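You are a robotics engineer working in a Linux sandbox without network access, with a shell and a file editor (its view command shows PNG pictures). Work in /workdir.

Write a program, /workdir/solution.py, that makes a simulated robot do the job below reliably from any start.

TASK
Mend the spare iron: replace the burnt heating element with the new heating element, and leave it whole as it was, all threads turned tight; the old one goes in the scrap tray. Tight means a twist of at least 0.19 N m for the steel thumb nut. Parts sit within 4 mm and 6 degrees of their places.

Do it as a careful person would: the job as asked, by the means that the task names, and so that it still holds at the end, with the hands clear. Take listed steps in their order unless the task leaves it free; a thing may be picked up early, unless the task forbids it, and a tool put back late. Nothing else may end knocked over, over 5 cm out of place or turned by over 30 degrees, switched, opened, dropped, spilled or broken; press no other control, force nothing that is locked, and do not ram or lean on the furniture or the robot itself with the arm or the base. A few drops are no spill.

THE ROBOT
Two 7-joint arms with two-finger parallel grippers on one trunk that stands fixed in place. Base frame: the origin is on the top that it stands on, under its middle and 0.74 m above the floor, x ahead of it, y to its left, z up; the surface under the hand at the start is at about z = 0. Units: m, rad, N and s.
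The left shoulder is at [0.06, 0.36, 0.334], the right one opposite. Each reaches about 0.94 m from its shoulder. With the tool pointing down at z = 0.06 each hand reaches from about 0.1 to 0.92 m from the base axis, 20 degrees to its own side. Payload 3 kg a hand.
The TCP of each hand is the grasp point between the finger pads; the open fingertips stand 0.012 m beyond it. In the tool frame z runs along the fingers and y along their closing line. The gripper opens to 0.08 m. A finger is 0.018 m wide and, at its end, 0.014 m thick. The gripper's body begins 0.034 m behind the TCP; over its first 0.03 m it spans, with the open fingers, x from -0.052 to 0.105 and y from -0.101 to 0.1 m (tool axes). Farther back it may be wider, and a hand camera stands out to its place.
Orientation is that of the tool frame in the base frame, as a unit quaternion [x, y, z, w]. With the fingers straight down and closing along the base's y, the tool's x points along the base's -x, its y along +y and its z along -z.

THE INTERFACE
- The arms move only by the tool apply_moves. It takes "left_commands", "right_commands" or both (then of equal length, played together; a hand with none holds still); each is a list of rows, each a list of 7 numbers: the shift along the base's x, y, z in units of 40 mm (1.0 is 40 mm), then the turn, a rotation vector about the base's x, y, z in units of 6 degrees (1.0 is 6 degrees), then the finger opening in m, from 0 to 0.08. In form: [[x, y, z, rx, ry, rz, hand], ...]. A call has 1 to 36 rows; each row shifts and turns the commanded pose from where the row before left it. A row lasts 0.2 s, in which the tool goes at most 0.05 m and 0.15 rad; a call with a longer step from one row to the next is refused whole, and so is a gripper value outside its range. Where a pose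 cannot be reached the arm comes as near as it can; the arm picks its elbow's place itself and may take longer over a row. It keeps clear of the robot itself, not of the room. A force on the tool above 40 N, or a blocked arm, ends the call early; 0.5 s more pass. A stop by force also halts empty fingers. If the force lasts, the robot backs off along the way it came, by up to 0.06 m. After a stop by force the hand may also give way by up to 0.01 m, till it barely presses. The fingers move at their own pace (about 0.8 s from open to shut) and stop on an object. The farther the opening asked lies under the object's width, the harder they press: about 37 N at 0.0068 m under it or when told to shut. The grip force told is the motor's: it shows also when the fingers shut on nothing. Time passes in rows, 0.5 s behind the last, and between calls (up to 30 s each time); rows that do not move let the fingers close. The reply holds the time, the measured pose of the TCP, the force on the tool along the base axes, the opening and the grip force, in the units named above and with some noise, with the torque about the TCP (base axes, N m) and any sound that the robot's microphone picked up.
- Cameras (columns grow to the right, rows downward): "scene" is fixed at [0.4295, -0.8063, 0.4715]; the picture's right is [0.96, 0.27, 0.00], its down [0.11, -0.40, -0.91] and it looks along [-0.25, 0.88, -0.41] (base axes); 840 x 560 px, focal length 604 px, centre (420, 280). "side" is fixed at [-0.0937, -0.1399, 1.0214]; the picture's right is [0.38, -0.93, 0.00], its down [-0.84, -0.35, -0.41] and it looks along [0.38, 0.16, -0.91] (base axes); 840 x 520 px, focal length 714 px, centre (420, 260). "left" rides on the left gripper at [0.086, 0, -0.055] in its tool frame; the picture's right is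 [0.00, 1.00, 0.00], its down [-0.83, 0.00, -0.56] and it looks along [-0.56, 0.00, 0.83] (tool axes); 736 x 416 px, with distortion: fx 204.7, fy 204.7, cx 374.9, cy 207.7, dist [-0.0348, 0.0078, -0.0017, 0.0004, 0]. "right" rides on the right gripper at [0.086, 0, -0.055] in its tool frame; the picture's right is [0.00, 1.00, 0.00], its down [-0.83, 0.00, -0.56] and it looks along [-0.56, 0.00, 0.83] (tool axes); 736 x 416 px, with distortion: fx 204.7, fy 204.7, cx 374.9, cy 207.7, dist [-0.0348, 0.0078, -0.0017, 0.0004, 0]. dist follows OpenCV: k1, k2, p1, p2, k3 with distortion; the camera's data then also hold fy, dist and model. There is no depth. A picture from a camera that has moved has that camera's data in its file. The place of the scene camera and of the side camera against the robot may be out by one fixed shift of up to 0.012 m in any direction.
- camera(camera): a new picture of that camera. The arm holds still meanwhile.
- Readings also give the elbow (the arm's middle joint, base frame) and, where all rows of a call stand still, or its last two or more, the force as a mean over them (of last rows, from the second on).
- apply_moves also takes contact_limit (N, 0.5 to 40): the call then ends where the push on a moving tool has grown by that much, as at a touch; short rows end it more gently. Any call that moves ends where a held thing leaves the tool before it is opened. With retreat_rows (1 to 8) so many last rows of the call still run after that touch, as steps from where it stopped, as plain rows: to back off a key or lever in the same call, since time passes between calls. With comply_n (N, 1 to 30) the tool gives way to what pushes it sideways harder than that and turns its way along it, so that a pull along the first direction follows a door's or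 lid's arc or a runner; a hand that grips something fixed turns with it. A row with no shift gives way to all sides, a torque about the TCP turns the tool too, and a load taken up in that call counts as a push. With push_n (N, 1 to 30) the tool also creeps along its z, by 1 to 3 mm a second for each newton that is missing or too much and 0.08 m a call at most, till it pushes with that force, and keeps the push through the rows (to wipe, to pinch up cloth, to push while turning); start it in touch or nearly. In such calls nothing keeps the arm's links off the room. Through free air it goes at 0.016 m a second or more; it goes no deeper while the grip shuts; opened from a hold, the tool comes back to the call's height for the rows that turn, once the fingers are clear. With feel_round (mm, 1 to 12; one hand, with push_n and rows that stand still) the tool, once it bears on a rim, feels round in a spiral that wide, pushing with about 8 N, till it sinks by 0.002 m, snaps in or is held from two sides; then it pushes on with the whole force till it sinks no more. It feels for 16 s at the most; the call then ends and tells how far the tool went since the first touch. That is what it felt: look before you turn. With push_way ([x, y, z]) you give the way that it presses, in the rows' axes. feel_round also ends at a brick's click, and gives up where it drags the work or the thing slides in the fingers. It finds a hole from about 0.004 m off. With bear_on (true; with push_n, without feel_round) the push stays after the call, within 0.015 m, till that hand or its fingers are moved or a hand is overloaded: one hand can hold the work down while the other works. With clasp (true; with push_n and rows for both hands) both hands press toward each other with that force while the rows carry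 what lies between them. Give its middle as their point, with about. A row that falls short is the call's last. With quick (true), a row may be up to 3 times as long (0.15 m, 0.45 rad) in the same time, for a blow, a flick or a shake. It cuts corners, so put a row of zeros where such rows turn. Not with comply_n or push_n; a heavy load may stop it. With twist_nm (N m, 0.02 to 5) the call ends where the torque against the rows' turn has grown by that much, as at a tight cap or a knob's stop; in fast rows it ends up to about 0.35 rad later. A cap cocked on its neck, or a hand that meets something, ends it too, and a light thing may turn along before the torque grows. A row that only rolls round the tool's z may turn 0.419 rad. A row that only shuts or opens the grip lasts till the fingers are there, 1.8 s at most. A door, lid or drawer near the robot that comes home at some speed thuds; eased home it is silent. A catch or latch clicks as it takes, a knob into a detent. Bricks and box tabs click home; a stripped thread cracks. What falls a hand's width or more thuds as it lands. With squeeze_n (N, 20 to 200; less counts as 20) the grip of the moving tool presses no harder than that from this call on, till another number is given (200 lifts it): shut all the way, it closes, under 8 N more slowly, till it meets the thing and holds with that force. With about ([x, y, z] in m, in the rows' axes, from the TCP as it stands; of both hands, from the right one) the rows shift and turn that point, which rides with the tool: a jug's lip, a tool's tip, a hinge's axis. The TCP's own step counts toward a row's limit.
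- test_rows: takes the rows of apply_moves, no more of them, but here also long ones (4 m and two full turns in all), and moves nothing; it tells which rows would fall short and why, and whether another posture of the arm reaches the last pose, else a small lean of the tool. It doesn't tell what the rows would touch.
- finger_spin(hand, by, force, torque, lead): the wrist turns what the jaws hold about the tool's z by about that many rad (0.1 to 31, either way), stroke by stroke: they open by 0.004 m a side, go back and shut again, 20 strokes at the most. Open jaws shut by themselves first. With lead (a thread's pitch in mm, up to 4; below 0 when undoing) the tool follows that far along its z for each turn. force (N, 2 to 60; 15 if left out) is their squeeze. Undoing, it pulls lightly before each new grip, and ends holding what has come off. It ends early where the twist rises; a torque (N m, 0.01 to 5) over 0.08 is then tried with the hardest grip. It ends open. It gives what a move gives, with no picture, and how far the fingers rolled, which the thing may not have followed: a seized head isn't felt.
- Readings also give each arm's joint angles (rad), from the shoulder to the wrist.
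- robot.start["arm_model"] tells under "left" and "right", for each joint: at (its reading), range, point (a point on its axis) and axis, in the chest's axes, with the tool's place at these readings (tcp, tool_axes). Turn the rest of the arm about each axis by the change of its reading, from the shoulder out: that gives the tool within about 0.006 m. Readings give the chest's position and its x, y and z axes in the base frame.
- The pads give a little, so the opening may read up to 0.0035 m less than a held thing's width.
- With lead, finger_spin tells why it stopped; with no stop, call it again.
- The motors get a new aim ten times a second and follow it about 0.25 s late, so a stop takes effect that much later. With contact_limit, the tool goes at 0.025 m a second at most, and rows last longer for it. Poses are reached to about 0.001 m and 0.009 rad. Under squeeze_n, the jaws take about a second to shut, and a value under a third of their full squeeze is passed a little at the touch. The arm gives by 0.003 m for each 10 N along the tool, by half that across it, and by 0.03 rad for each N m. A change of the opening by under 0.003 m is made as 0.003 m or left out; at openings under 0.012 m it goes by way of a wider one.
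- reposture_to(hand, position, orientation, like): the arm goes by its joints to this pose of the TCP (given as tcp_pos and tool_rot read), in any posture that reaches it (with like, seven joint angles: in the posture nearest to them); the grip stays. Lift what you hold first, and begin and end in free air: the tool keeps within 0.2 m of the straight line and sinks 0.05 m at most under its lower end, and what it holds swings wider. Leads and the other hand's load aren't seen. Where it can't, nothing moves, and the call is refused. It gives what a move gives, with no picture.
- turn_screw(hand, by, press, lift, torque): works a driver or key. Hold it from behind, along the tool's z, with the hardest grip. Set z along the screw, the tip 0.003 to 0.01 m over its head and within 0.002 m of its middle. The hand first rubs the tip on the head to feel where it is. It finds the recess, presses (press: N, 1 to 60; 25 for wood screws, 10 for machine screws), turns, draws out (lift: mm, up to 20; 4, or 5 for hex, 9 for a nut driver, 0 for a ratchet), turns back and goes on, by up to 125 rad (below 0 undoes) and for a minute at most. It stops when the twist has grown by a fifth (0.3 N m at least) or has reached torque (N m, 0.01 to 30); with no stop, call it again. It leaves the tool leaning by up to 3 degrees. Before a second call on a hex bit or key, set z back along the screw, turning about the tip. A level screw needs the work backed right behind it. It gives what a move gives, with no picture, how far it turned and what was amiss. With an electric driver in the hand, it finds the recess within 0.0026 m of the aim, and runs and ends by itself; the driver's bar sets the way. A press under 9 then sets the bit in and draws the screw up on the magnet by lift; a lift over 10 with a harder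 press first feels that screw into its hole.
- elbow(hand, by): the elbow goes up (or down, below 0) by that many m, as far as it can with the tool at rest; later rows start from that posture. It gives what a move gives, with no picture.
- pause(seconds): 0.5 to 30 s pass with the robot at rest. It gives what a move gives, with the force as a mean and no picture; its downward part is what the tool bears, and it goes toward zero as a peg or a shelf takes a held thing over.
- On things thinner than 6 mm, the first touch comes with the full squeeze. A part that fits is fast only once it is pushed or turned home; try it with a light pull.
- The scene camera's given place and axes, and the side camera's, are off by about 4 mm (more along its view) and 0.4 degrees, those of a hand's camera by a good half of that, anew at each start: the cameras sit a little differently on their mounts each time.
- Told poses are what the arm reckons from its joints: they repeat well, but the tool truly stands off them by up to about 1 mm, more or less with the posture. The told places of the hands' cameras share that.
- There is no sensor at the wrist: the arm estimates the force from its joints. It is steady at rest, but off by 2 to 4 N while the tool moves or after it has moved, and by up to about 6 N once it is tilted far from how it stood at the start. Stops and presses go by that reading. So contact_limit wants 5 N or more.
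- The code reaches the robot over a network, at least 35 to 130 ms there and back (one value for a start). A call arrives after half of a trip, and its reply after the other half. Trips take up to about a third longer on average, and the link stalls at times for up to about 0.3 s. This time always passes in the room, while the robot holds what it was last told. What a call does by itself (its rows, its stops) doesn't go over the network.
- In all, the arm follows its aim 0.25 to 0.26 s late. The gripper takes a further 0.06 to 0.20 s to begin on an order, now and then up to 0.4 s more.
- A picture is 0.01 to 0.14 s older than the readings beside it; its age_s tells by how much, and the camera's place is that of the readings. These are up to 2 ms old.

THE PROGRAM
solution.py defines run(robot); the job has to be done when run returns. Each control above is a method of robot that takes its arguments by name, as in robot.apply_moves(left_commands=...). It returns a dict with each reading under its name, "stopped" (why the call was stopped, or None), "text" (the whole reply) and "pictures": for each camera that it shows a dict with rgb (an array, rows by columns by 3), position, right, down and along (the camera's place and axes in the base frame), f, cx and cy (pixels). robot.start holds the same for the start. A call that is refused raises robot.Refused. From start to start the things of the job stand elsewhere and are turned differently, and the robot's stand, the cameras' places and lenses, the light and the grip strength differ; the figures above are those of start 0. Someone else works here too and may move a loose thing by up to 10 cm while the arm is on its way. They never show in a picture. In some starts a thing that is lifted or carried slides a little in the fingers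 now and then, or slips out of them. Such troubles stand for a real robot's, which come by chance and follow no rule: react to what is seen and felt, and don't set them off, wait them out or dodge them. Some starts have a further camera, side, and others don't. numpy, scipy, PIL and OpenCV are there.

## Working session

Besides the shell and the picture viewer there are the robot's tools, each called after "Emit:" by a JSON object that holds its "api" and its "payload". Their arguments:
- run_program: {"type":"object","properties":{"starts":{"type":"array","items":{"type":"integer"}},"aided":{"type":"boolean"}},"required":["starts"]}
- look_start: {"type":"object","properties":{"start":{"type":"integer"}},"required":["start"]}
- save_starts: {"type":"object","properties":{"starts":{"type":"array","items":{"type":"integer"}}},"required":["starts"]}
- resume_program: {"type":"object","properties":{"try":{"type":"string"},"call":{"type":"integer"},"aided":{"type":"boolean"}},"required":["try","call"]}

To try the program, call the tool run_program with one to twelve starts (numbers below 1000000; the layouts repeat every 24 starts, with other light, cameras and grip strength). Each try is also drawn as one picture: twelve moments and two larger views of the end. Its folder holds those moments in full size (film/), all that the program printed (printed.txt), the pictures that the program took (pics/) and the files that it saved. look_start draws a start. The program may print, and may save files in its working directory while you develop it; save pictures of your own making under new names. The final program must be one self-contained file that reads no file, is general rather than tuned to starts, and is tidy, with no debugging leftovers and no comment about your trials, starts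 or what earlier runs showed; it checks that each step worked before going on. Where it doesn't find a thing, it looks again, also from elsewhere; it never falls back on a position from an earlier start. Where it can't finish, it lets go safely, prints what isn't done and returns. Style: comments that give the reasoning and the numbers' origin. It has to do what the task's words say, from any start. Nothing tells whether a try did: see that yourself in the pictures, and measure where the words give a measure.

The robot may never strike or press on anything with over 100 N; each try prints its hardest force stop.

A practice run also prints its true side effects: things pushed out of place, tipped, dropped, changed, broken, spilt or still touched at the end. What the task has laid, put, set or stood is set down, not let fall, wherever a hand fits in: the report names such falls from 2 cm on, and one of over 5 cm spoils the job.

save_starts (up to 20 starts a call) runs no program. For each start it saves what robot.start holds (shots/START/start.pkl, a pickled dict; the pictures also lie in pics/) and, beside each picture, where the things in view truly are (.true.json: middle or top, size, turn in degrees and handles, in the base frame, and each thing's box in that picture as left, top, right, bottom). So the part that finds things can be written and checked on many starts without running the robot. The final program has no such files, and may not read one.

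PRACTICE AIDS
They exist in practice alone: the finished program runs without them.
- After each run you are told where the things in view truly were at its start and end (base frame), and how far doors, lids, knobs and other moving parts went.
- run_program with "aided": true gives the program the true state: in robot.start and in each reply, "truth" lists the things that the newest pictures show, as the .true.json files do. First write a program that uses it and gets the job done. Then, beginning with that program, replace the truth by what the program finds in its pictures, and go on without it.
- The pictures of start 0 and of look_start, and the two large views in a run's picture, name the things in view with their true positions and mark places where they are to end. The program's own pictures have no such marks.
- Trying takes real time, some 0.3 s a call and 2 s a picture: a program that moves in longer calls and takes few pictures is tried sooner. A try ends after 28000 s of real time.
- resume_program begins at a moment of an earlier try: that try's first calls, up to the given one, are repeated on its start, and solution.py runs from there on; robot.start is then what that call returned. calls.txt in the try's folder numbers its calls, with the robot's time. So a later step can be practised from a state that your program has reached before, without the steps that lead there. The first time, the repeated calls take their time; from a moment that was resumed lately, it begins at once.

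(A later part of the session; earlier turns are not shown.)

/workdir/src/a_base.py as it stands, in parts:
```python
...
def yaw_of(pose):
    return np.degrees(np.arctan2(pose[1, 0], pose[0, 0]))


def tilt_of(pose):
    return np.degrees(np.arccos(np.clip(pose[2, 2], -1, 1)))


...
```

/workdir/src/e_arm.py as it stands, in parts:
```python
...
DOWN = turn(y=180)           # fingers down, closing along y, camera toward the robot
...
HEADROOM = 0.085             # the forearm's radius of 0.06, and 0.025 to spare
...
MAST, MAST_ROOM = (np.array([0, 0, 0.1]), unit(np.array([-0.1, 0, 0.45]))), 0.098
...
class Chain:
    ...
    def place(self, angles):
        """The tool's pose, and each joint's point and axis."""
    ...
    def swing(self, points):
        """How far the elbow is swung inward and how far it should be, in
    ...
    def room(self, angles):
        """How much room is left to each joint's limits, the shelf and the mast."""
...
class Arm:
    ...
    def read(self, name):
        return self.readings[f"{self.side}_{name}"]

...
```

```bash
cd /workdir; cat src/f_bench.py
```

```text
# ---------------------------------------------------------------------------
# The bench: what stands where, and ways for the hand between those things.
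# ---------------------------------------------------------------------------

# The workplace round the repair mat, in the base's axes: the bench's ends,
# the wall behind it, and the laundry tub and cloth dish at its right end.
BENCH_X, BENCH_Y = (-0.39, 0.41), (-0.6, 0.6)
ROOM = solid(box((0.41, 0.5), (-0.8, 0.8), (0.0, 0.5)),
             box((0.01, 0.3), (-0.595, -0.395), (0.0, 0.085)),
             box((0.03, 0.28), (-0.58, -0.41), (0.0, 0.145)),
             box((-0.15, 0.02), (-0.62, -0.42), (0.0, 0.06)))
# The feet and shoulders of the robot's arms, and its camera mast, in the base frame.
FEET = solid(*(drum(0.06, y, zs, radius) for y in (-0.36, 0.36)
               for zs, radius in (((0.0, 0.25), 0.088), ((0.25, 0.42), 0.135))),
             box((-0.11, 0.085), (-0.05, 0.05), (0.0, 0.1)), np.vstack([ring(0, 0, 0.1, 0.03), ring(-0.1, 0, 0.55, 0.03)]))


def clearance(thing, obstacles, enough=0.04):
    """How near a thing comes to any of the obstacles, up to enough."""
    probes, middle = carry(thing.pose, thing.shape.probes), thing.middle
    for other in obstacles:
        if other.distance(middle) < thing.shape.radius + enough:
            enough = min(enough, other.distance(probes).min())
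            if other.shape.radius < 0.2:     # a stud can pass between the probes of the hand
                enough = min(enough, thing.distance(carry(other.pose, other.shape.probes)).min())
    return enough


def route(arm, start, goal, obstacles, opening=None, load=None):
    """A path from start to goal: up, across and down, in a bow if need be; or None."""

    def room(pose):
        moving = [arm.hand(pose, opening)] + ([Thing(load.shape, pose @ load.pose)] if load else [])
        return min(clearance(thing, obstacles, 0.015) for thing in moving)

    ends = [arm.chain.posture(pose) for pose in (start, goal)]
    if ends[0] is None or not arm.chain.can_follow([goal], 0.02):
        return None
    # The wrist's joint can't go all the way round, so it sets the way of the roll.
    roll = arm.chain.side * (ends[0][6] - ends[1][6])
    # Straight up and down, the hand is sure to a millimetre. Going across, it
    # cuts corners, so it gets 12 mm wherever there is that much.
    least = min(room(start), 0.003) - 0.001
    a, b = start[:3, 3], goal[:3, 3]
    side = unit(np.cross(UP, b - a))
    bows = (0.0, 0.06, -0.06, 0.12, -0.12) if np.linalg.norm((b - a)[:2]) > 0.1 else (0.0,)
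    # Best at the height of the higher end or over it. A hand that is near its
    # joints' limits may have to stay lower, or to turn half way as it rises.
    low, high = sorted((a[2], b[2]))
    heights = sorted({high, *(max(low, z) for z in (0.1, 0.14, 0.18, 0.22, 0.26))},
                     key=lambda z: (z < high, abs(z - high)))
    turning = between(start, pose_of(a - b) @ goal, roll)
    outsets = [(start, 0.0)] + [(turning[len(turning) // 2], roll / 2)] * bool(room(start) > 0.01)
    for (outset, rolled), margin, height in itertools.product(outsets, (0.012, 0.005), heights):
        first, last = at_height(outset, height), at_height(goal, height)
        up, down = ([] if np.allclose(p, q) else between(p, q, r) for p, q, r in ((start, first, rolled), (last, goal, 0)))
        if (min(room(first), room(last)) < margin or any(room(pose) < least for pose in down)
                or any(room(pose) < (least if outset is start else 0.01) for pose in up)):
            continue
        straight = between(first, last, roll - rolled, stride=0.025)
        share = np.arange(1, len(straight) + 1) / len(straight)
        for bow in bows:
            across = [pose_of(side * bow * np.sin(np.pi * k)) @ pose for k, pose in zip(share, straight)]
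            # A row at rest keeps each corner sharp.
            path = up + up[-1:] + across + across[-1:] * bool(down) + down
            if all(room(pose) >= margin for pose in across) and arm.chain.can_follow([start] + path, 0.02):
                return path
    return None


def parking_places(parts, obstacles, taken, origin):
    """A place for each part on the free left end of the bench, clear of the
    room that is taken by the hand later on. The biggest part chooses first."""
    spots = np.array([(x, y, 0) for x in np.arange(0.0, 0.4, 0.015) for y in np.arange(0.15, 0.6, 0.015)]) + origin
    # With the tool down, the left arm works well this far from its shoulder.
    spots = spots[np.abs(np.linalg.norm(spots[:, :2] - (0.06, 0.36), axis=1) - 0.525) < 0.2]
    places = {}
    for part in parts:
        best, grip = (-1.0, None), part.grips[0]
        hand = hand_shape(round(1000 * grip.opening))
        for yaw in part.parking_yaws:
            pose = turn(z=yaw) @ part.upright
            points = carry(pose, part.shape.probes[::2]) + spots[:, None]
            room = np.min([other.distance(points).min(axis=1) for other in obstacles + taken], axis=0)
            # The bench's edge gets more room: what falls there is lost.
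            room = np.minimum(room, origin[1] + BENCH_Y[1] - points[..., 1].max(axis=1) - 0.02)
            good = np.argsort(-room)[:120]
            points = carry(pose @ grip.pose, hand.probes[::3]) + spots[good, None]
            room = np.minimum(room[good], np.min([other.distance(points).min(axis=1) for other in obstacles], axis=0))
            worth = room.clip(None, 0.028) - 0.02 * np.linalg.norm(spots[good] - origin, axis=1)
            if worth.max() > best[0]:
                best = (worth.max(), pose_of(spots[good[worth.argmax()]]) @ pose, room[worth.argmax()])
        if best[2] < 0.005:
            raise Trouble(f"there is no room to lay the {part.name} aside")
        places[part.name] = best[1]
        taken = taken + [Thing(solid(part.shape.probes), best[1]), Thing(hand, best[1] @ grip.pose)]
    return places


class Grip:
    """A tool pose in a part's own frame, and the part's width between the fingers."""

    def __init__(self, pose, width):
        self.pose, self.width, self.opening = pose, width, min(width + 0.018, 0.08)


class Part(Thing):
    """A thing of the job. grips: the best first; makeshifts: grips that only
    serve to lay it better; seat: its pose in the iron; entry: how far over its
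    seat it first meets the sole or the studs."""

    def __init__(self, name, shape, slack=FLAT, grips=(), makeshifts=(), seat=np.eye(4), entry=0.0, parking_yaws=(0,)):
        super().__init__(shape, None, slack)
        self.name, self.grips, self.makeshifts = name, list(grips), list(makeshifts)
        self.seat, self.entry, self.parking_yaws = seat, entry, parking_yaws
        self.upright = self.lying(np.eye(4))

    def lying(self, attitude):
        """The pose that lays it on the bench so, with its middle over the origin."""
        x, y, _ = carry(attitude, self.shape.middle)
        return shift(-x, -y, -carry(attitude, self.shape.vertices)[:, 2].min()) @ attitude


def make_parts():
    # The fingers reach 14 mm beyond the TCP, so each grip takes the top 12 to
    # 24 mm of the part and stays clear of what lies under it.
    grips = [Grip(shift(z=0.1425) @ turn(z=yaw) @ DOWN, 0.0245) for yaw in (0, -90, 90, 180, -45, 45)]
    nuts = [Part(f"{end} nut", NUT, FLAT * [1, 1, 1, 1, 1, 1e-3], grips, seat=shift(y=y), entry=0.015,
                 parking_yaws=range(-135, 46, 45)) for end, y in zip(("rear", "front"), STUDS)]
    grips = [Grip(shift(0, 0.009, 0.114) @ turn(z=yaw) @ DOWN, 0.030) for yaw in (-90, 90)]
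    handle = Part("handle", HANDLE, FLAT, grips, entry=0.089, parking_yaws=range(-30, 151, 30))
    # The studs stand higher than the hand's body and camera while it holds the
    # knob. Turned 35 degrees off their line, it lets both pass beside it.
    grips = [Grip(shift(0, 0.009, 0.068) @ turn(z=yaw) @ DOWN, 0.031) for yaw in (-55, -125, 55, 125)]
    cover = Part("cover", COVER, FLAT, grips, entry=0.092, parking_yaws=range(-75, 121, 15))
    # The block lies only 30 mm behind the rear stud. Taken near one end, with
    # the hand leaning out that way, it lets the stud pass beside the body.
    grips = [Grip(shift(side * 0.02, 0.0876, 0.046) @ turn(y=side * lean) @ turn(z=90 - 90 * side * way) @ DOWN, 0.0146)
             for way in (1, -1) for lean in (22, 32) for side in (1, -1)]
    # Where that hand has no room, the block can be taken upright, across or
    # by its ends, or the tube by one leg.
    makeshifts = [Grip(shift(0, 0.0876, 0.044) @ turn(z=yaw) @ DOWN, 0.0146) for yaw in (0, 180)]
    makeshifts += [Grip(shift(0, 0.0876, 0.046) @ turn(x=lean) @ turn(z=yaw) @ DOWN, 0.0684)
                   for lean in (0, 20, -20) for yaw in (-90, 90)]
    makeshifts += [Grip(shift(x, y, 0.0335) @ turn(z=yaw) @ DOWN, 0.009)
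                   for y in (0.045, 0.012) for x in (-0.032, 0.032) for yaw in (-90, 90)]
    # An element may lie aslant, with one end on the spare part board.
    aslant = np.r_[0.05, 0.05, 0.004, np.radians([4, 4, 20])]
    elements = [Part(f"{age} element", ELEMENT, aslant, grips, makeshifts, entry=0.012) for age in ("burnt", "new")]
    return nuts, handle, cover, *elements
```

```bash
cd /workdir; cat src/g_job.py
```

```text
# ---------------------------------------------------------------------------
# The job.
# ---------------------------------------------------------------------------

# An arm that is not needed waits folded at its own side, the elbow behind it.
RESTING = np.array([-0.5, -0.55, -0.45, 2.8, -0.3, 0.88, 0.0])
# Where an arm takes up its work. On the way between the two the hand rises by
# 0.1 m, so both lie low enough to keep the wrist under the shelf.
READY = {"left": shift(0.3, 0.0, 0.22) @ DOWN, "right": shift(0.33, -0.14, 0.22) @ DOWN}
SURE = 0.35        # the match from which a thing counts as seen; true fits give 0.6 to 0.95
THREAD = 0.006     # a nut takes the thread this far over its seat; the pitch is 1 mm
# What can slide between the pads, in the tool's axes: along and about x, y and z.
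IN_HAND = np.r_[0.004, 0.0005, 0.004, np.radians([1.5, 8, 3])]


def misfit(part, pose):
    """How far any point of a part is from where it would be at a pose."""
    # A nut is round, so only its axis counts.
    points = np.outer((0.122, 0.147), UP) if part.shape is NUT else part.shape.probes
    return np.linalg.norm(carry(part.pose, points) - carry(pose, points), axis=1).max()


class Job:
    def __init__(self, robot):
        self.start, readings = robot.start, dict(robot.start)
        self.left, self.right = (Arm(robot, side, readings) for side in ("left", "right"))
        self.arm = None       # only one arm is over the bench at a time
        self.nuts, self.handle, self.cover, self.burnt, self.new = make_parts()
        self.parts = [*self.nuts, self.handle, self.cover, self.burnt, self.new]
        self.mat, self.sole = Part("mat", MAT), Part("sole", SOLE)
        self.tray, self.leaflet = Part("scrap tray", TRAY), Part("leaflet", LEAFLET)
        self.bench = Thing(ROOM, None)

    def things(self, *apart):
        """All that is known to stand in the way, of the hand or of its sight."""
        # The tray is drawn solid, so it has to be left out for what lies in it.
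        apart += (self.tray,) * (self.burnt in apart)
        things = [self.bench, self.mat, self.sole, self.tray, self.leaflet, *self.parts]
        return [Thing(FEET, np.eye(4))] + [t for t in things if t.pose is not None and t not in apart]

    def seated(self):
        return [p for p in self.parts if p.pose is not None and misfit(p, self.sole.pose @ p.seat) < 0.008]

    # -- Moving about --------------------------------------------------------

    def way_to(self, goal):
        arm = self.arm
        return route(arm, arm.pose, goal, self.things(arm.part), load=arm.load)

    def travel(self, *goals):
        """Goes to the first of the goals that the hand can get to."""
        path = next(filter(None, map(self.way_to, goals)), None)
        if not path:
            raise Trouble(f"the {self.arm.side} hand has no clear way to {goals[0][:3, 3].round(3)}")
        self.arm.follow(path)

    def wake(self, arm):
        """Sends the other arm to rest and brings this one over the bench."""
        if arm is self.arm:
            return
        if self.arm:
            self.travel(READY[self.arm.side])
        other = self.right if arm is self.left else self.left
        other.reposture(other.chain.place(RESTING)[0], RESTING)
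        arm.reposture(READY[arm.side], arm.chain.posture(READY[arm.side]))
        self.arm = arm
        if not arm.calibrated and self.sole.pose is not None:
            self.calibrate()

    # -- Looking -------------------------------------------------------------

    def outlooks(self, point):
        """Pictures of a point: first from where the hand is, then from all round."""
        yield self.arm.view()
        for yaw in (0, -70, 70, -140, 140):
            for back in (0.0, 0.08, 0.16):
                path = self.way_to(shift(*point[:2], 0.24) @ turn(z=yaw) @ shift(x=-back) @ DOWN)
                if path:
                    self.arm.follow(path)
                    yield self.arm.view()
                    break

    def find(self, thing, span, most=180, earlier=()):
        """Looks for a thing within span and most degrees of its pose."""
        guesses = spun(thing, most)
        for view in self.outlooks(thing.middle):
            found = search([*earlier, view], guesses, span, self.things(thing))
            if found.match > SURE + 0.1:
                thing.pose = found.pose
                return
        raise Trouble(f"the {thing.name} is nowhere to be seen")

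    def track(self, thing, views):
        """Refits a thing to the views. The newest has to bear it out alone."""
        others = self.things(thing)
        check = Thing(thing.shape, thing.pose, thing.slack)
        fit(views[-1:], [check], others)
        if check.seen < 40:
            return
        if check.match < SURE or misfit(thing, check.pose) > 0.01:
            raise Astray(thing, "is not where it was")
        thing.pose = check.pose
        if len(views) > 1:
            fit(views, [thing], others, reaches=(3, 2, 2))

    def round_views(self, yaws):
        """Pictures of the iron from several sides, from just over the nuts."""
        views = []
        for yaw in yaws:
            self.travel(*(shift(*self.sole.pose[:2, 3], 0.19) @ shift(*aside) @ turn(z=yaw * self.arm.chain.side) @ DOWN
                          for aside in ((0, 0), (0.02, 0.05), (0.03, 0.09), (-0.04, 0))))
            views.append(self.arm.view())
        return views

    def calibrate(self):
        """Turning the hand over the iron tells the camera's error on its mount
        from the iron's place: the first turns with the hand, the second stays."""
        views = self.round_views((0, -90, -180))
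        seated = self.seated()
        iron = [self.mat, self.sole] + [p for p in seated if p is not self.burnt]
        on_mat = [inverse(self.mat.pose) @ thing.pose for thing in iron]
        fit(views, [self.mat], self.things(self.mat), reaches=(12, 9, 6, 4, 3), mount=True)
        for thing, pose in zip(iron, on_mat):
            thing.pose = self.mat.pose @ pose
        fit(views, iron, reaches=(4, 3, 2, 2), mount=True)
        if self.mat.match < 0.5:
            raise Trouble(f"the {self.arm.side} camera's pictures of the mat don't agree")
        self.arm.calibrated = True

    def survey(self):
        first = self.left.view(self.start["pictures"]["left"])
        # Back and down first: that takes the forearms away from the shelf.
        for arm in (self.left, self.right):
            x, y, _ = arm.pose[:3, 3]
            arm.play(between(arm.pose, shift(max(x - 0.08, 0.36), y, 0.29) @ DOWN))
        self.wake(self.left)
        self.travel(shift(z=0.05) @ READY["left"])
        self.mat.pose = shift(0.3, -0.05)
        self.find(self.mat, 0.18, 90)
        # The mat looks the same both ways round; the cover's outline does not.
        view = self.arm.view()
        ways = [Thing(COVER, self.mat.pose @ turn(z=yaw), FLAT) for yaw in (0, 180)]
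        for way in ways:
            fit([view], [way], [Thing(HANDLE, way.pose)])
        self.mat.pose = self.mat.pose @ turn(z=0 if ways[0].match > ways[1].match else 180)
        for thing in (self.sole, *self.nuts, self.handle, self.cover, self.burnt):
            thing.pose = self.mat.pose @ thing.seat
        self.bench.pose = pose_of(self.mat.pose[:3, 3])
        self.calibrate()
        self.burnt.pose = self.sole.pose
        self.travel(self.bench.pose @ shift(z=0.26) @ DOWN)
        # The leaflet stands behind the mat, the tray to its left, the spare to its right.
        self.leaflet.pose = self.bench.pose @ shift(x=0.28)
        self.find(self.leaflet, 0.18, 15, [first])
        self.tray.pose = self.bench.pose @ shift(0.05, 0.3)
        self.find(self.tray, 0.15, 90)
        self.travel(shift(0.33, self.bench.pose[1, 3] - 0.17, 0.22) @ turn(z=-30) @ DOWN)
        self.new.pose = self.bench.pose @ shift(0.05, -0.26, 0.008) @ self.new.upright
        self.find(self.new, 0.16)

    def recover(self, thing):
        """Backs off and finds a thing that has gone astray."""
        arm = self.arm
        if not arm.part:
            arm.jaws(min(arm.read("gripper_width") + 0.018, 0.08))
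        arm.move(at_height(arm.pose, max(arm.pose[2, 3], 0.2)), stride=0.015)
        if thing in self.parts:
            thing.pose = shift(*thing.middle[:2], 0.002) @ turn(z=yaw_of(thing.pose)) @ thing.upright
        self.find(thing, 0.15)

    # -- Planning ------------------------------------------------------------

    def above(self, part, pose):
        """The pose, straight up from this one, from which a part can go sideways."""
        on_iron = np.linalg.norm((carry(pose, part.shape.middle) - self.sole.middle)[:2]) < 0.07
        rise = max(STUD_TOP + 0.018 - carry(pose, part.shape.vertices)[:, 2].min(), 0.03) if on_iron else 0.05
        return shift(z=rise) @ pose

    def workable(self, arm, part, pose, grip, ease):
        """Whether the open hand can go down to a part at a pose. With ease 1
        it needs 7 mm of room and 0.17 rad to the joints' limits; with 0, 2 mm."""
        low, high = pose @ grip.pose, self.above(part, pose) @ grip.pose
        path, room = [high] + between(high, low, stride=0.02), 0.002 + 0.005 * ease
        hands = [arm.hand(step, grip.opening) for step in path[::-1]]
        return (all(arm.chain.can_follow([step], 0.02 + 0.15 * ease) for step in (low, high))
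                and all(clearance(hand, self.things(part), room) >= room for hand in hands))

    def choose(self, arm, part, start, grip, goals, ease):
        """The first of the goals to which a part in this grip can be carried."""
        load = Thing(part.shape, inverse(grip.pose))
        for base, seat in goals:
            pose = base.pose @ seat
            if self.workable(arm, part, pose, grip, ease) and route(
                    arm, start, self.above(part, pose) @ grip.pose, self.things(part), grip.width, load):
                return base, seat
        return None

    def stopovers(self, part):
        """Places where a part that lies awkwardly can be laid to be taken anew."""
        if part.shape is not ELEMENT:
            return []
        seats = [shift(x, -0.255) @ turn(z=yaw) @ part.upright for yaw in (0, 30, -30) for x in (0.06, 0.02, 0.1)]
        return [(self.bench, seat) for seat in seats if misfit(part, self.bench.pose @ seat) > 0.02
                and clearance(Thing(part.shape, self.bench.pose @ seat), self.things(part)) > 0.01]

    def plan(self, part, goals):
        """An arm and a grip with which a part can be both taken and put."""
        for places, grips in ((goals, part.grips), (self.stopovers(part), part.grips + part.makeshifts)):
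            for ease in (1, 0):
                for arm in (self.left, self.right):
                    start = arm.pose if arm is self.arm else READY[arm.side]
                    for grip in grips:
                        high = self.above(part, part.pose) @ grip.pose
                        fingers = carry(part.pose @ grip.pose, arm.hand(high, grip.opening).shape.vertices)
                        if (fingers[:, 2].min() > 0.0005 and self.workable(arm, part, part.pose, grip, ease)
                                and self.choose(arm, part, high, grip, places, ease)
                                and route(arm, start, high, self.things(), grip.opening)):
                            return arm, grip
        raise Trouble(f"neither hand can take the {part.name} where it lies")

    # -- Taking and putting --------------------------------------------------

    def reach_round(self, part, grip):
        """Brings the open fingers round a part, looking at each stage of the way."""
        arm = self.arm
        arm.jaws(grip.opening)
        self.travel(shift(z=0.05) @ part.pose @ grip.pose)
        views = [arm.view()]
        self.track(part, views)
        arm.move(shift(z=0.03) @ part.pose @ grip.pose)
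        if arm.feel(part.pose @ grip.pose):
            raise Astray(part, "is in the fingers' way")
        self.track(part, views + [arm.view()])
        if np.linalg.norm(pose_gap(arm.pose, part.pose @ grip.pose)[:3]) > 0.0005:
            arm.play([part.pose @ grip.pose])

    def lift(self, part, grip):
        """Shuts the fingers on a part and lifts it clear."""
        arm = self.arm
        arm.part, arm.grip, arm.load = part, grip, Thing(part.shape, inverse(grip.pose))
        arm.jaws(0.0)
        arm.move(self.above(part, part.pose) @ grip.pose, stride=0.012)
        self.weigh()

    def weigh(self):
        """Looks at how the part sits in the fingers; gives the picture."""
        arm = self.arm
        view = arm.view()
        # A part seldom turns between the pads, so a fit that has it turn must be clearly better.
        load, swung = (Thing(arm.load.shape, arm.load.pose, IN_HAND * [1, 1, 1, k, k, 1], np.zeros(3)) for k in (0.05, 1))
        for guess in (load, swung):
            fit([view.from_tool()], [guess])
        load = swung if swung.match > load.match + 0.02 else load
        if load.match < SURE + 0.1:
            # It has slid, along the pads or about the line between them.
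            turned = [Thing(load.shape, turn(y=angle) @ arm.load.pose, IN_HAND, np.zeros(3))
                      for angle in sorted(range(-40, 41, 4), key=abs)]
            load = search([view.from_tool()], turned, 0.02, plane=np.eye(3)[::2])
        if load.match < SURE:
            raise Trouble(f"the {arm.part.name} can't be made out in the fingers")
        arm.load = load
        arm.part.pose = arm.pose @ load.pose
        return view

    def lower(self, base, seat):
        """Lowers the held part, by feel, from over its seat; tells whether it got there."""
        arm, part = self.arm, self.arm.part
        home = base.pose @ seat @ inverse(arm.load.pose)
        if base is not self.sole:
            # An element may come to rest on the spare part board, 8 mm high.
            arm.feel(shift(z=0.012) @ home)
            arm.feel(shift(z=-0.003) @ home, 0.003)
            return arm.pose[2, 3] - home[2, 3] < (0.011 if part.shape is ELEMENT else 0.004)
        entry = part.entry - seat[2, 3]
        if arm.feel(shift(z=entry + 0.005) @ home):
            return False
        if arm.feel(shift(z=entry - 0.006) @ home, 0.0015) and part.shape is not ELEMENT:
            # It stands on a stud's end: feel round for the bore.
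            arm.play([], rest=4, push_n=8, feel_round=3, push_way=[0, 0, -1])
            if arm.pose[2, 3] - home[2, 3] > entry - 0.004:
                return False
        # The bores rub on the studs with a few newtons, so a firmer push is allowed.
        for _ in range(3):
            if arm.pose[2, 3] - home[2, 3] > 0.0015:
                arm.feel(at_height(arm.pose, home[2, 3] - 0.001), 0.004, limit=14)
        return arm.pose[2, 3] - home[2, 3] < 0.0025

    def put(self, goals):
        """Carries the held part to one of its goals, and lets go once it rests there."""
        arm, part = self.arm, self.arm.part
        grip = Grip(inverse(arm.load.pose), arm.grip.width)
        direct = goals if arm.grip in part.grips else []
        choices = (self.choose(arm, part, arm.pose, grip, places, ease)
                   for places in (direct, self.stopovers(part)) for ease in (1, 0))
        base, seat = next(filter(None, choices), (None, None))
        if base is None:
            raise Trouble(f"the {part.name} can't be set down as it sits in the fingers")
        self.travel(self.above(part, base.pose @ seat) @ grip.pose)
        view = self.weigh()
        if base is not self.bench:
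            self.track(base, [view])
        high = self.above(part, base.pose @ seat) @ inverse(arm.load.pose)
        arm.move(high)
        if not self.lower(base, seat):
            arm.move(at_height(arm.pose, high[2, 3]), stride=0.012)
            self.weigh()
            return
        self.weigh()
        arm.forget()
        arm.jaws(grip.opening)
        arm.move(shift(z=0.04) @ arm.pose)
        if base is not self.bench or part.shape is not ELEMENT:
            part.pose = base.pose @ seat
        self.track(part, [arm.view()])

    def bring(self, part, goals, near):
        """Gets a part to within near of one of its goals: seats on a base."""
        for _ in range(12):
            try:
                if self.arm.part:
                    self.put(goals)
                elif min(misfit(part, base.pose @ seat) for base, seat in goals) < near:
                    return
                else:
                    arm, grip = self.plan(part, goals)
                    self.wake(arm)
                    self.reach_round(part, grip)
                    self.lift(part, grip)
            except Astray as astray:
                self.recover(astray.thing)
        raise Trouble(f"the {part.name} does not go where it belongs")

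    # -- The steps -----------------------------------------------------------

    def stroke(self, nut, way, torque, look):
        """Turns a nut on (way 1) or off (-1) by one sweep of the wrist; tells why it stopped short."""
        arm = self.arm
        views = [arm.view()] if look else []
        if arm.sweep(1) + arm.sweep(-1) < 1.4:
            arm.set_elbow()
        back = arm.sweep(-way)
        upright = turn(z=yaw_of(arm.pose @ DOWN) + way * np.degrees(back)) @ DOWN
        arm.play(between(arm.pose, pose_of((nut.pose @ nut.grips[0].pose)[:3, 3]) @ upright, -way * back))
        if look:
            # The two ends of the sweep show it from two sides, which gives its height.
            found = Thing(NUT, nut.pose, nut.slack + np.r_[0, 0, 0.003, 0, 0, 0])
            fit(views + [arm.view()], [found], self.things(nut))
            if found.match < SURE:
                raise Astray(nut, "is not between the fingers")
            nut.pose = found.pose
        angle = max(arm.sweep(way), 0.3)
        stopped = arm.call("finger_spin", hand=arm.side, by=way * angle, lead=way, torque=torque)
        if not stopped:
            nut.pose = shift(z=-way * 0.001 * angle / (2 * np.pi)) @ nut.pose
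        return stopped

    def unscrew(self, nut, goals):
        arm, grip = self.plan(nut, goals)
        self.wake(arm)
        self.reach_round(nut, grip)
        for count in range(45):
            if "come off" in self.stroke(nut, -1, 0.6, count % 4 == 3):
                nut.pose = arm.pose @ inverse(grip.pose)
                self.lift(nut, grip)
                return
        raise Trouble(f"the {nut.name} does not come off")

    def tighten(self, nut):
        arm = self.arm
        nut.pose = pose_of(nut.pose[:3, 3])
        self.reach_round(nut, nut.grips[0])
        for count in range(45):
            if "twist" in self.stroke(nut, 1, 0.25, count % 4 == 3):
                break
        self.stroke(nut, 1, 0.25, True)
        arm.jaws(0.0425)
        arm.move(shift(z=0.04) @ arm.pose)
        self.track(nut, [arm.view()])

    def locate_sole(self):
        self.wake(self.left)
        self.track(self.sole, self.round_views((-90, 0)))

    def mend(self):
        self.survey()
        aside = [self.cover, self.handle, *self.nuts[::-1]]
        # The tray leaves an element 25 mm to spare on every side.
        scrap = [(self.tray, turn(z=yaw) @ shift(x, y, 0.004) @ self.burnt.upright)
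                 for yaw in (0, 180) for x in (0, -0.012, 0.012) for y in (0, -0.012, 0.012)]
        over_tray = self.left.hand(self.tray.pose @ scrap[0][1] @ self.burnt.grips[0].pose)
        places = parking_places(aside, self.things(*aside), [over_tray], self.bench.pose[:3, 3])
        parked = {part: [(self.bench, inverse(self.bench.pose) @ places[part.name])] for part in aside}
        for part in aside[::-1]:
            if part in self.nuts:
                self.unscrew(part, parked[part])
            self.bring(part, parked[part], 0.015)
        self.bring(self.burnt, scrap, 0.015)
        for part in (self.new, self.cover, self.handle):
            self.locate_sole()
            self.bring(part, [(self.sole, part.seat)], 0.004)
        for nut in self.nuts[::-1]:
            self.locate_sole()
            self.bring(nut, [(self.sole, shift(z=THREAD) @ nut.seat @ turn(z=yaw)) for yaw in (0, -90, 90, 180)], 0.003)
            self.tighten(nut)
        self.travel(READY[self.arm.side])


def run(robot):
    try:
        Job(robot).mend()
    except Trouble as trouble:
        print(f"Not done: {trouble}")
```

```bash
cd /workdir; cat dev/dry.py dev/wrap.py dev/build.sh dev/rep.py dev/x1.py dev/t18.py
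```

```text
import sys,glob,time,traceback
sys.path.insert(0,'/workdir/dev')
from geo import start,things
exec(''.join(open(f).read() for f in sorted(glob.glob('/workdir/src/[a-z]_*.py'))),globals())
T=lambda t:pose_of((*t['centre'][:2],0))@turn(z=t['yaw']+90)
def jac(c,q):
    tool,p,a=c.place(q);return tool,np.hstack([np.cross(a,tool[:3,3]-p),a]).T
def reach(c,angles,pose):
    low=c.low.copy();low[3]=.11
    for _ in range(15):
        tool,J=jac(c,angles);gap=pose_gap(tool,pose)
        if np.abs(gap).max()<0.0005: return angles
        for _ in range(2):
            step=J.T@np.linalg.solve(J@J.T+1e-4*np.eye(6),gap)
            stuck=(angles+step<low)|(angles+step>c.high)
            if not stuck.any():break
            J[:,stuck]=0
        angles=angles+step.clip(-.3,.3)
class Fake:
    class Refused(Exception):pass
    def __init__(s,i):
        s.start=start(i);s.st={k:v for k,v in s.start.items() if k not in('pictures','arm_model')}
        s.ch={h:Chain(s.start['arm_model'][h],np.array(s.start['chest position'])) for h in('left','right')}
        s.q={h:np.array(s.st[h+'_joint angles']) for h in s.ch}; s.spins=[];s.mast=1;s.rows=0;s.n=0;s.head=1;s.el=0;s.rp=0;s.drift=0;s.low=99
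        for h in s.ch: s.upd(h)
    def upd(s,h):
        P=s.ch[h].place(s.q[h])[0];s.st[h+'_tcp_pos']=P[:3,3].tolist();s.st[h+'_tool_rot']=Rotation.from_matrix(P[:3,:3]).as_quat().tolist();s.st[h+'_joint angles']=s.q[h].tolist()
        s.st['stopped']=None;return dict(s.st)
    def apply_moves(s,**k):
        h='left' if 'left_commands' in k else 'right';rows=k[h+'_commands'];assert 0<len(rows)<=36,len(rows)
        c=s.ch[h];P=c.place(s.q[h])[0];s.n+=1
        for r in rows:
            r=np.array(r);d=np.r_[r[:3]*.04,np.radians(r[3:6]*6)];assert np.linalg.norm(d[:3])<=.05 and np.linalg.norm(d[3:])<=.15,d
            P=nudged(P,d,P[:3,3]);q=reach(c,s.q[h],P);s.rows+=1
            if q is None: print('    short',h,P[:3,3].round(3),round(yaw_of(P)),s.q[h].round(2));break
            s.q[h]=q
            if s.n>2:
                s.mast=min(s.mast,c.room(q)[8]+MAST_ROOM);s.head=min(s.head,c.room(q)[7]+HEADROOM);a,b,_=c.swing(c.place(q)[1]);s.drift=max(s.drift,abs(a-b));s.low=min(s.low,a)
        s.st[h+'_gripper_width']=max(rows[-1][6],max([a.grip.width for a in(s.job.left,s.job.right) if a.part and a.side==h]+[0]))
        return s.upd(h)
    def elbow(s,hand,by):
        s.el+=1;c=s.ch[hand];s.q[hand]=c.posture(c.place(s.q[hand])[0],s.q[hand]);return s.upd(hand)
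    def reposture_to(s,hand,position,orientation,like):
        s.rp+=1;s.q[hand]=np.array(like);return s.upd(hand)
    def finger_spin(s,hand,by,**k):
        c=s.ch[hand];P=c.place(s.q[hand])[0]
        for k in np.linspace(0,1,12): s.q[hand]=reach(c,s.q[hand],P@pose_of(rotvec=k*by*UP))
        s.spins.append(round(abs(by),1))
        r=s.upd(hand);r['stopped']=None if len(s.spins)%3 else 'it has come off' if by<0 else 'the twist';return r
    def camera(s,camera): return {'pictures':{camera:s.start['pictures'][camera]}}
def make(i,moved={}):
    th=things(i);R=Fake(i);j=R.job=Job(R)
    tr={'mat':pose_of(np.array([*th['iron cover']['centre'][:2],0])-[0,.003,0]),'scrap tray':T(th['scrap tray']),'leaflet':T(th['spare iron leaflet']),
        'new element':T(th['heating element'])@shift(z=0.008)@j.new.upright}
    for k,v in moved.items(): tr[k]=v(tr[k])
    def find(thing,*a,**k): thing.pose=tr[thing.name]
    j.find=find;j.track=lambda *a,**k:None;j.weigh=lambda *a:None;j.tr=tr
    def ffit(views,ths,*a,**k):
        for t in ths:t.match=0.9-abs(yaw_of(t.pose))/1000
    globals()['fit']=ffit
    plan=j.plan;j.out=[]
    def p(part,*a,**k):
        t=time.time();r=plan(part,*a,**k);j.out.append(f"{part.name[0]}:{r[0].side[0]}{(part.grips+part.makeshifts).index(r[1])}"+(f"({time.time()-t:.0f}s)" if time.time()-t>3 else ''));return r
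    j.plan=p
    return R,j
def dry(i,verbose=False):
    R,j=make(i);t=time.time()
    try: j.mend();res='ok'
    except Trouble as e:
        res='FAIL '+str(e)
        if verbose: traceback.print_exc()
    print(i,' '.join(j.out),res,f'cpu {time.time()-t:.0f} calls {R.n} rows {R.rows} elbows {R.el} rp {R.rp} head {R.head*1000:.0f} drift {R.drift:.0f} low {R.low:.0f} mast {R.mast*1000:.0f} spin {min(R.spins+[9])}',flush=True)
    return j
if __name__=='__main__':
    for i in map(int,sys.argv[1:]): dry(i,verbose=len(sys.argv)==2)


# ======================= development wrapper ===============================
import pickle, time, sys, traceback
NAMES = {'rear nut': 'steel thumb nut', 'front nut': 'steel thumb nut', 'handle': 'iron handle', 'cover': 'iron cover',
         'burnt element': 'burnt heating element', 'new element': 'heating element', 'sole': 'spare iron sole',
         'mat': 'repair mat', 'scrap tray': 'scrap tray', 'leaflet': 'spare iron leaflet'}
STD = ('hardest', 'stops so', 't:', 'left_', 'right_', 'chest', 'left joints', 'right joints', 'truth', 'taken', 'stopped')


class Logged:
    def __init__(s, robot, keep=True):
        s.r, s.start, s.Refused, s.log, s.truth, s.t, s.keep = robot, robot.start, robot.Refused, [], [], 0, keep
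        s.pics = 0

    def __getattr__(s, name):
        def call(**k):
            r = getattr(s.r, name)(**k)
            c = {a: b for a, b in r.items() if a != 'pictures'}
            if r.get('pictures'):
                c['pictures'] = {h: {a: b for a, b in p.items() if a != 'rgb'} for h, p in r['pictures'].items()}
                s.pics += 1
            s.log.append((name, k, c))
            s.truth = r.get('truth', s.truth) if r.get('pictures') else s.truth
            s.t = r.get('t', s.t)
            ex = [l for l in r['text'].split('\n') if l and not l.startswith(STD)]
            if r['stopped'] or ex or name not in ('apply_moves', 'camera'):
                h = k.get('hand') or ('left' if 'left_commands' in k else 'right')
                say(f"   {name} {({a: (np.round(b, 3).tolist() if a in ('by', 'position') else b) for a, b in k.items() if 'commands' not in a and a not in ('like', 'orientation')})} p={r.get(h + '_tcp_pos')} F={r.get(h + '_contact_force')} w={r.get(h + '_gripper_width')} STOP={(r['stopped'] or '')[:70]} {' | '.join(ex)[:200]}")
            return r
        return call

    def save(s):
        if s.keep:
            pickle.dump((s.start, s.log, STATES), open('log.pkl', 'wb'))


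ROBOT = JOB = None
STATES = []
CPU0 = time.process_time()


def say(text):
    text = f"[{len(ROBOT.log)} p{ROBOT.pics} {ROBOT.t:.0f}s] {text}"
    if ROBOT.keep:
        open('say.txt', 'a').write(text + '\n')
    if 'END' in text or '!!' in text or not ROBOT.keep:
        print(text[:170], flush=True)


def vs_truth(part, pose=None):
    pose = part.pose if pose is None else pose
    mid = carry(pose, part.shape.middle)
    c = [t for t in ROBOT.truth if t['name'] == NAMES.get(part.name)]
    text = f"at {np.round(mid * 1000, 1).tolist()} yaw {yaw_of(pose):.1f} tilt {tilt_of(pose):.1f}"
    if c:
        t = min(c, key=lambda t: np.linalg.norm(t['centre'] - mid))
        text += f" ERR {np.round((mid - t['centre']) * 1000, 1).tolist()}"
        if part.shape is not NUT:
            text += f" {(yaw_of(pose) - t['yaw'] - 90 + 180) % 360 - 180:.1f}"
        text += f" Ttilt {t['tilt']}" if t['tilt'] else ''
    return text


def state():
    j = JOB
    return dict(call=len(ROBOT.log), mounts=[(a.mount.tolist(), a.calibrated, a.opening) for a in (j.left, j.right)],
                poses=[None if t.pose is None else t.pose.tolist() for t in (j.bench, j.mat, j.sole, j.tray, j.leaflet, *j.parts)])


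def hook(owner, name, before=None, after=None):
    get = owner.get if isinstance(owner, dict) else lambda n: getattr(owner, n, None)
    plain = get(name)
    if plain is None:
        return

    def wrapped(*a, **k):
        if before:
            before(*a, **k)
        t0 = time.process_time()
        try:
            out = plain(*a, **k)
        except Trouble as e:
            if not getattr(e, 'told', 0):
                e.told = 1
                say(f"!! {name}: {type(e).__name__} {e}")
            raise
        if after:
            after(out, time.process_time() - t0, *a, **k)
        return out
    if isinstance(owner, dict):
        owner[name] = wrapped
    else:
        setattr(owner, name, wrapped)


FITS = []
G = globals()
hook(G, 'fit', after=lambda o, dt, v, th, *a, **k: FITS.append((v, [(t.shape, t.pose, t.match, t.seen) for t in th])) or FITS.__delitem__(slice(0, -20)))
hook(G, 'search', after=lambda o, dt, v, g, span, *a, **k: say(f"   search span {span} n {len(g)} cpu {dt:.1f} match {o.match:.2f} seen {o.seen:.0f} at {np.round(o.middle * 1000).tolist()} yaw {yaw_of(o.pose):.0f} tilt {tilt_of(o.pose):.0f}"))
hook(Job, 'find', after=lambda o, dt, j, t, *a, **k: say(f"found {t.name} {vs_truth(t)}"))


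def last_single():
    for v, th in FITS[::-1]:
        if len(v) == 1:
            return f"m {th[0][2]:.2f} s {th[0][3]:.0f}"


hook(Job, 'track', after=lambda o, dt, j, t, v, *a, **k: say(f"  track {t.name} n{len(v)} {last_single()} {vs_truth(t)}"))
hook(Job, 'weigh', after=lambda o, dt, j, *a, **k: j.arm.part and say(f"  weigh {j.arm.part.name} m {j.arm.load.match:.2f} s {j.arm.load.seen:.0f} w {j.arm.read('gripper_width')} slid {slid(j.arm)} {vs_truth(j.arm.part)}"))


def slid(arm):
    d = arm.load.pose @ arm.grip.pose
    return f"{np.round(d[:3, 3] * 1000, 1).tolist()} {np.round(np.degrees(rotvec_of(d)), 1).tolist()}"


hook(Job, 'calibrate', after=lambda o, dt, j: say(f"calibrated {j.arm.side} {np.round(j.arm.mount[:3] * 1000, 1)} {np.round(np.degrees(j.arm.mount[3:]), 2)} " + ' '.join(f"{t.name} {t.match:.2f}" for t in (j.mat, j.sole, *j.parts)) + ' mat ' + vs_truth(j.mat) + ' sole ' + vs_truth(j.sole)))
hook(Job, 'plan', after=lambda o, dt, j, part, *a, **k: say(f"plan {part.name} cpu {dt:.1f} {o[0].side} grip {[i for i, g in enumerate(part.grips + part.makeshifts) if g is o[1]]}"))
for _name in ('unscrew', 'tighten', 'bring', 'locate_sole', 'recover'):
    def _before(j, *a, _name=_name, **k):
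        STATES.append((_name, getattr(a[0], 'name', '') if a else '', state()))
        say(f"== {_name} {getattr(a[0], 'name', '') if a else ''} cpu {time.process_time() - CPU0:.0f}")
        ROBOT.save()
    hook(Job, _name, before=_before)
hook(Job, 'lower', after=lambda o, dt, j, base, seat: say(f"  lower {j.arm.part.name} -> {o} over home {(j.arm.pose[2, 3] - (base.pose @ seat @ inverse(j.arm.load.pose))[2, 3]) * 1000:.1f}"))
hook(Job, 'stroke', after=lambda o, dt, j, nut, way, tq, look: look and say(f"  stroke {nut.name} m {FITS[-1][1][0][2]:.2f} {vs_truth(nut, FITS[-1][1][0][1])} swing {j.arm.chain.swing(j.arm.chain.place(j.arm.angles)[1])[0]:.0f} yaw {yaw_of(j.arm.pose @ DOWN):.0f}"))
hook(Job, '__init__', after=lambda o, dt, j, r: G.__setitem__('JOB', j))
plain_run = run


def run(robot, keep=True):
    global ROBOT
    ROBOT = Logged(robot, keep)
    t0 = time.time()
    try:
        plain_run(ROBOT)
    except Exception:
        traceback.print_exc(file=sys.stdout)
    say(f"END last fit {FITS and [(round(m, 2), round(s)) for _, _, m, s in FITS[-1][1]]} cpu {time.process_time() - CPU0:.0f} real {time.time() - t0:.0f}")
    ROBOT.save()
# dev/build.sh final | dev [extra.py]
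cd /workdir
cat src/[a-z]_*.py > solution.py
if [ "$1" = dev ]; then cat dev/wrap.py $2 >> solution.py; fi
python3 -m py_compile solution.py && wc -l solution.py
import sys,glob,pickle
sys.path.insert(0,'/workdir/dev')
from lib import *
from PIL import Image
class Run:
    def __init__(s,name):
        s.d=sorted(glob.glob(f'/workdir/runs/{name}*'))[0] if 'start' not in name else f'/workdir/runs/{name}'
        s.start,s.log,s.states=pickle.load(open(s.d+'/log.pkl','rb'))
        files=[f for f in sorted(glob.glob(s.d+'/pics/*.png'),key=lambda f:int(f.split('/')[-1].split('_')[0])) if not f.split('/')[-1].startswith('000')]
        s.pics=[None];st=dict(s.start);s.reads=[]
        for n,(name,k,r) in enumerate(s.log):
            st={**st,**r};s.reads.append(st)
            if r.get('pictures'): s.pics.append((n+1,k['camera'],st))
        s.files=[None]+files[len(files)-(len(s.pics)-1):] if len(files)>=len(s.pics)-1 else None
    def mount(s,h='left'): return np.array(s.states[-1][2]['mounts'][h=='right'][0]) if s.states else np.zeros(6)
    def view(s,p):
        n,h,st=s.pics[p];c=dict(st['pictures'][h]);c['rgb']=np.array(Image.open(s.files[p]).convert('RGB'))
        tool=pose_of(st[h+'_tcp_pos'],Rotation.from_quat(st[h+'_tool_rot']).as_rotvec())
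        v=View(c,s.mount(h),Thing(hand_shape(round(1000*st[h+'_gripper_width']),True),tool));v.rgb=c['rgb'];v.tool=tool;v.truth=st.get('truth',[]);v.st=st;return v
def full(v,ths=(),tag='',sc=1): 
    if ths: return draw(v,ths,sc=sc,crop=(0,0,736,416),tag=tag)
    im=v.rgb[:,:,::-1].copy();cv2.putText(im,str(tag),(3,14),0,.5,(0,255,255));return im
exec(open('/workdir/src/g_job.py').read(),globals())
def job_at(r,call,state=-1):
    class Rb: start={**r.start,**{k:v for k,v in r.reads[call-1].items() if k!='pictures'}}
    j=Job(Rb);s=r.states[state][2]
    for t,p in zip((j.bench,j.mat,j.sole,j.tray,j.leaflet,*j.parts),s['poses']): t.pose=None if p is None else np.array(p)
    for a,m in zip((j.left,j.right),s['mounts']): a.mount[:]=m[0];a.calibrated=m[1];a.opening=m[2]
    j.arm=j.left
    return j


def _mend(self):
    for arm in (self.left, self.right):
        x, y, _ = arm.pose[:3, 3]
        arm.play(between(arm.pose, shift(max(x - 0.08, 0.36), y, 0.29) @ DOWN))
    for arm, y in ((self.left, 0.36), (self.right, -0.36)):
        arm.play(between(arm.pose, shift(0.36, y, 0.27) @ DOWN))
        arm.play(between(arm.pose, shift(0.5, y, 0.34) @ turn(y=-60) @ DOWN))
        arm.view()
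        arm.play(between(arm.pose, shift(0.53, y, 0.38) @ turn(y=-80) @ DOWN))
        arm.view()
        arm.play(between(arm.pose, shift(0.5, y * 1.2, 0.38) @ turn(z=30 * np.sign(y)) @ turn(y=-80) @ DOWN))
        arm.view()
Job.mend = _mend
from rep import *
np.set_printoptions(precision=2,suppress=True,linewidth=200)
def dump(name,a,b,h='left'):
    r=Run(name);c=Chain(r.start['arm_model'][h],np.array(r.start['chest position']))
    for i in range(a-1,min(b,len(r.log))):
        nm,k,rep=r.log[i]
        if nm=='camera':continue
        q=np.array(r.reads[i][h+'_joint angles']);T,p,ax=c.place(q);s=c.swing(p)
        print(i+1,nm[:6],len(k.get(h+'_commands',[])),q,'tcp',T[:3,3],'yaw %.0f'%yaw_of(T@DOWN),'elb',p[3],'wr',p[4],'swing %.0f/%.0f'%s[:2],'head %.0f'%(c.room(q)[7]*1000+85))
    return r
if __name__=='__main__':
  for n,a,b in ((1,34,37),(9,34,37),(10,30,40),(0,30,39),(7,30,54)):
    print(n);dump(f'023_start{n}',a,b)
```

```bash
cd /workdir/dev; export OMP_NUM_THREADS=1; python3 - <<'E'
import re
s=open('dry.py').read()
if 'WHY' not in s:
    s=s.replace("s.mast=min(s.mast,c.room(q)[8]+MAST_ROOM);","WHY(s,h,c,q,P);s.mast=min(s.mast,c.room(q)[8]+MAST_ROOM);")
    s=s.replace("class Fake:","""VERB=False
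def WHY(s,h,c,q,P):
    r=c.room(q);a,b,_=c.swing(c.place(q)[1])
    if VERB and (r[8]+MAST_ROOM<0.088 or r[7]+HEADROOM<0.078 or a<3) and getattr(s,'lastn',0)!=s.n:
        s.lastn=s.n
        print('   ',s.n,h,P[:3,3].round(3),'yaw',round(yaw_of(P@DOWN)),'tilt',round(180-tilt_of(P)),'mast %.0f head %.0f swing %.0f/%.0f'%(1000*(r[8]+MAST_ROOM),1000*(r[7]+HEADROOM),a,b),'>'.join(f.name for f in traceback.extract_stack()[3:-2]),s.job.out[-1:])
class Fake:""")
    s=s.replace("if __name__=='__main__':","if __name__=='__main__':\n    import os;VERB=bool(os.environ.get('V'))")
    open('dry.py','w').write(s)
E
(V=1 python3 dry.py 3 5 7 8 > d1.txt &  V=1 python3 dry.py 9 20 21 1 > d2.txt; wait); cat d1.txt d2.txt | cut -c1-220
```

```text
    61 left [0.46  0.38  0.079] yaw 30 tilt 0 mast 342 head 78 swing 18/48 bring>put>lower>feel>play>call ['h:l0']
    62 left [0.46  0.38  0.071] yaw 30 tilt 0 mast 344 head 77 swing 19/48 bring>put>lower>feel>play>call ['h:l0']
    128 left [ 0.235 -0.091  0.079] yaw -55 tilt 0 mast 87 head 262 swing 34/25 bring>put>lower>feel>play>call ['c:l0']
    129 left [ 0.235 -0.091  0.067] yaw -55 tilt 0 mast 82 head 265 swing 34/25 bring>put>jaws>play>call ['c:l0']
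3 r:l0 f:l0 h:l0 c:l0 b:l0 n:l0 c:l0 h:l0 f:l1 r:l0 ok cpu 18 calls 204 rows 1685 elbows 37 rp 2 head 77 drift 32 low 12 mast 82 spin 1.8
    30 left [0.37  0.302 0.192] yaw -106 tilt 0 mast 83 head 236 swing 57/40 unscrew>reach_round>travel>follow>play>call ['f:l0']
5 r:l0 f:l0 h:l0 c:l0 b:l0 n:l0 c:l0 h:l0 f:l0 r:l1 ok cpu 19 calls 205 rows 1676 elbows 39 rp 2 head 87 drift 36 low 12 mast 83 spin 2.0
    132 left [ 0.235 -0.141  0.099] yaw -55 tilt 0 mast 88 head 255 swing 34/25 bring>put>lower>feel>play>call ['c:l0']
    133 left [ 0.235 -0.141  0.067] yaw -55 tilt 0 mast 79 head 263 swing 34/25 bring>put>jaws>play>call ['c:l0']
7 r:l0 f:l0 h:l0 c:l0 b:l0 n:l16 n:l0 c:l0 h:l0 f:l0 r:l0 ok cpu 18 calls 208 rows 1713 elbows 39 rp 2 head 85 drift 32 low 12 mast 79 spin 2.0
    154 left [ 0.235 -0.091  0.151] yaw -90 tilt 0 mast 87 head 297 swing 42/25 bring>put>lower>feel>play>call ['h:l0']
    155 left [ 0.235 -0.091  0.113] yaw -90 tilt 0 mast 71 head 299 swing 42/25 bring>put>jaws>play>call ['h:l0']
8 r:l0 f:l0 h:l0 c:l0 b:l0 n:r0 c:l0 h:l0 f:l0 r:l0 ok cpu 19 calls 214 rows 1735 elbows 46 rp 6 head 84 drift 34 low 12 mast 71 spin 1.8
    139 left [ 0.235 -0.091  0.111] yaw -55 tilt 0 mast 87 head 274 swing 37/25 bring>put>lower>feel>play>call ['c:l0']
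    140 left [ 0.235 -0.091  0.067] yaw -55 tilt 0 mast 68 head 281 swing 38/25 bring>put>jaws>play>call ['c:l0']
9 r:l0 f:l0 h:l0 c:l0 b:l0 n:l12 n:l0 c:l0 h:l0 f:l0 r:l0 ok cpu 18 calls 216 rows 1715 elbows 40 rp 2 head 86 drift 31 low 12 mast 68 spin 1.8
    142 left [ 0.285 -0.091  0.107] yaw -55 tilt 0 mast 88 head 273 swing 41/25 bring>put>lower>feel>play>call ['c:l0']
    143 left [ 0.285 -0.091  0.067] yaw -55 tilt 0 mast 80 head 279 swing 42/25 bring>put>jaws>play>call ['c:l0']
20 r:l0 f:l0 h:l0 c:l0 b:l0 n:l1 n:l0 c:l0 h:l0 f:l0 r:l0 ok cpu 19 calls 225 rows 1787 elbows 45 rp 2 head 86 drift 35 low 12 mast 80 spin 2.0
    62 left [0.385 0.43  0.062] yaw -120 tilt 0 mast 372 head 77 swing 12/48 bring>put>lower>feel>play>call ['h:l0']
    63 left [0.385 0.43  0.059] yaw -120 tilt 0 mast 373 head 75 swing 13/48 bring>put>jaws>play>call ['h:l0']
    67 left [0.347 0.312 0.18 ] yaw -104 tilt 0 mast 87 head 253 swing 56/39 bring>reach_round>travel>follow>play>call ['c:l0']
    129 left [ 0.235 -0.041  0.075] yaw -55 tilt 0 mast 86 head 278 swing 37/25 bring>put>lower>feel>play>call ['c:l0']
    130 left [ 0.235 -0.041  0.067] yaw -55 tilt 0 mast 82 head 279 swing 37/25 bring>put>jaws>play>call ['c:l0']
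21 r:l0 f:l0 h:l0 c:l0 b:l0 n:l0 c:l0 h:l0 f:l0 r:l0 ok cpu 18 calls 209 rows 1654 elbows 47 rp 2 head 75 drift 37 low 10 mast 82 spin 2.0
    86 left [0.261 0.242 0.058] yaw 4 tilt 22 mast 350 head 89 swing -0/37 bring>put>lower>feel>play>call ['b:l0']
    87 left [0.261 0.242 0.042] yaw 4 tilt 22 mast 403 head 79 swing -10/41 bring>put>lower>feel>play>call ['b:l0']
    88 left [0.261 0.242 0.029] yaw 4 tilt 22 mast 407 head 78 swing -12/42 bring>put>jaws>play>call ['b:l0']
    89 left [0.261 0.242 0.049] yaw 4 tilt 22 mast 399 head 81 swing -8/40 bring>put>move>follow>play>call ['b:l0']
1 r:l0 f:l0 h:l0 c:l0 b:l0 n:l0 c:l0 h:l0 f:l0 r:l0 ok cpu 21 calls 197 rows 1565 elbows 34 rp 2 head 78 drift 54 low -12 mast 92 spin 1.8
```

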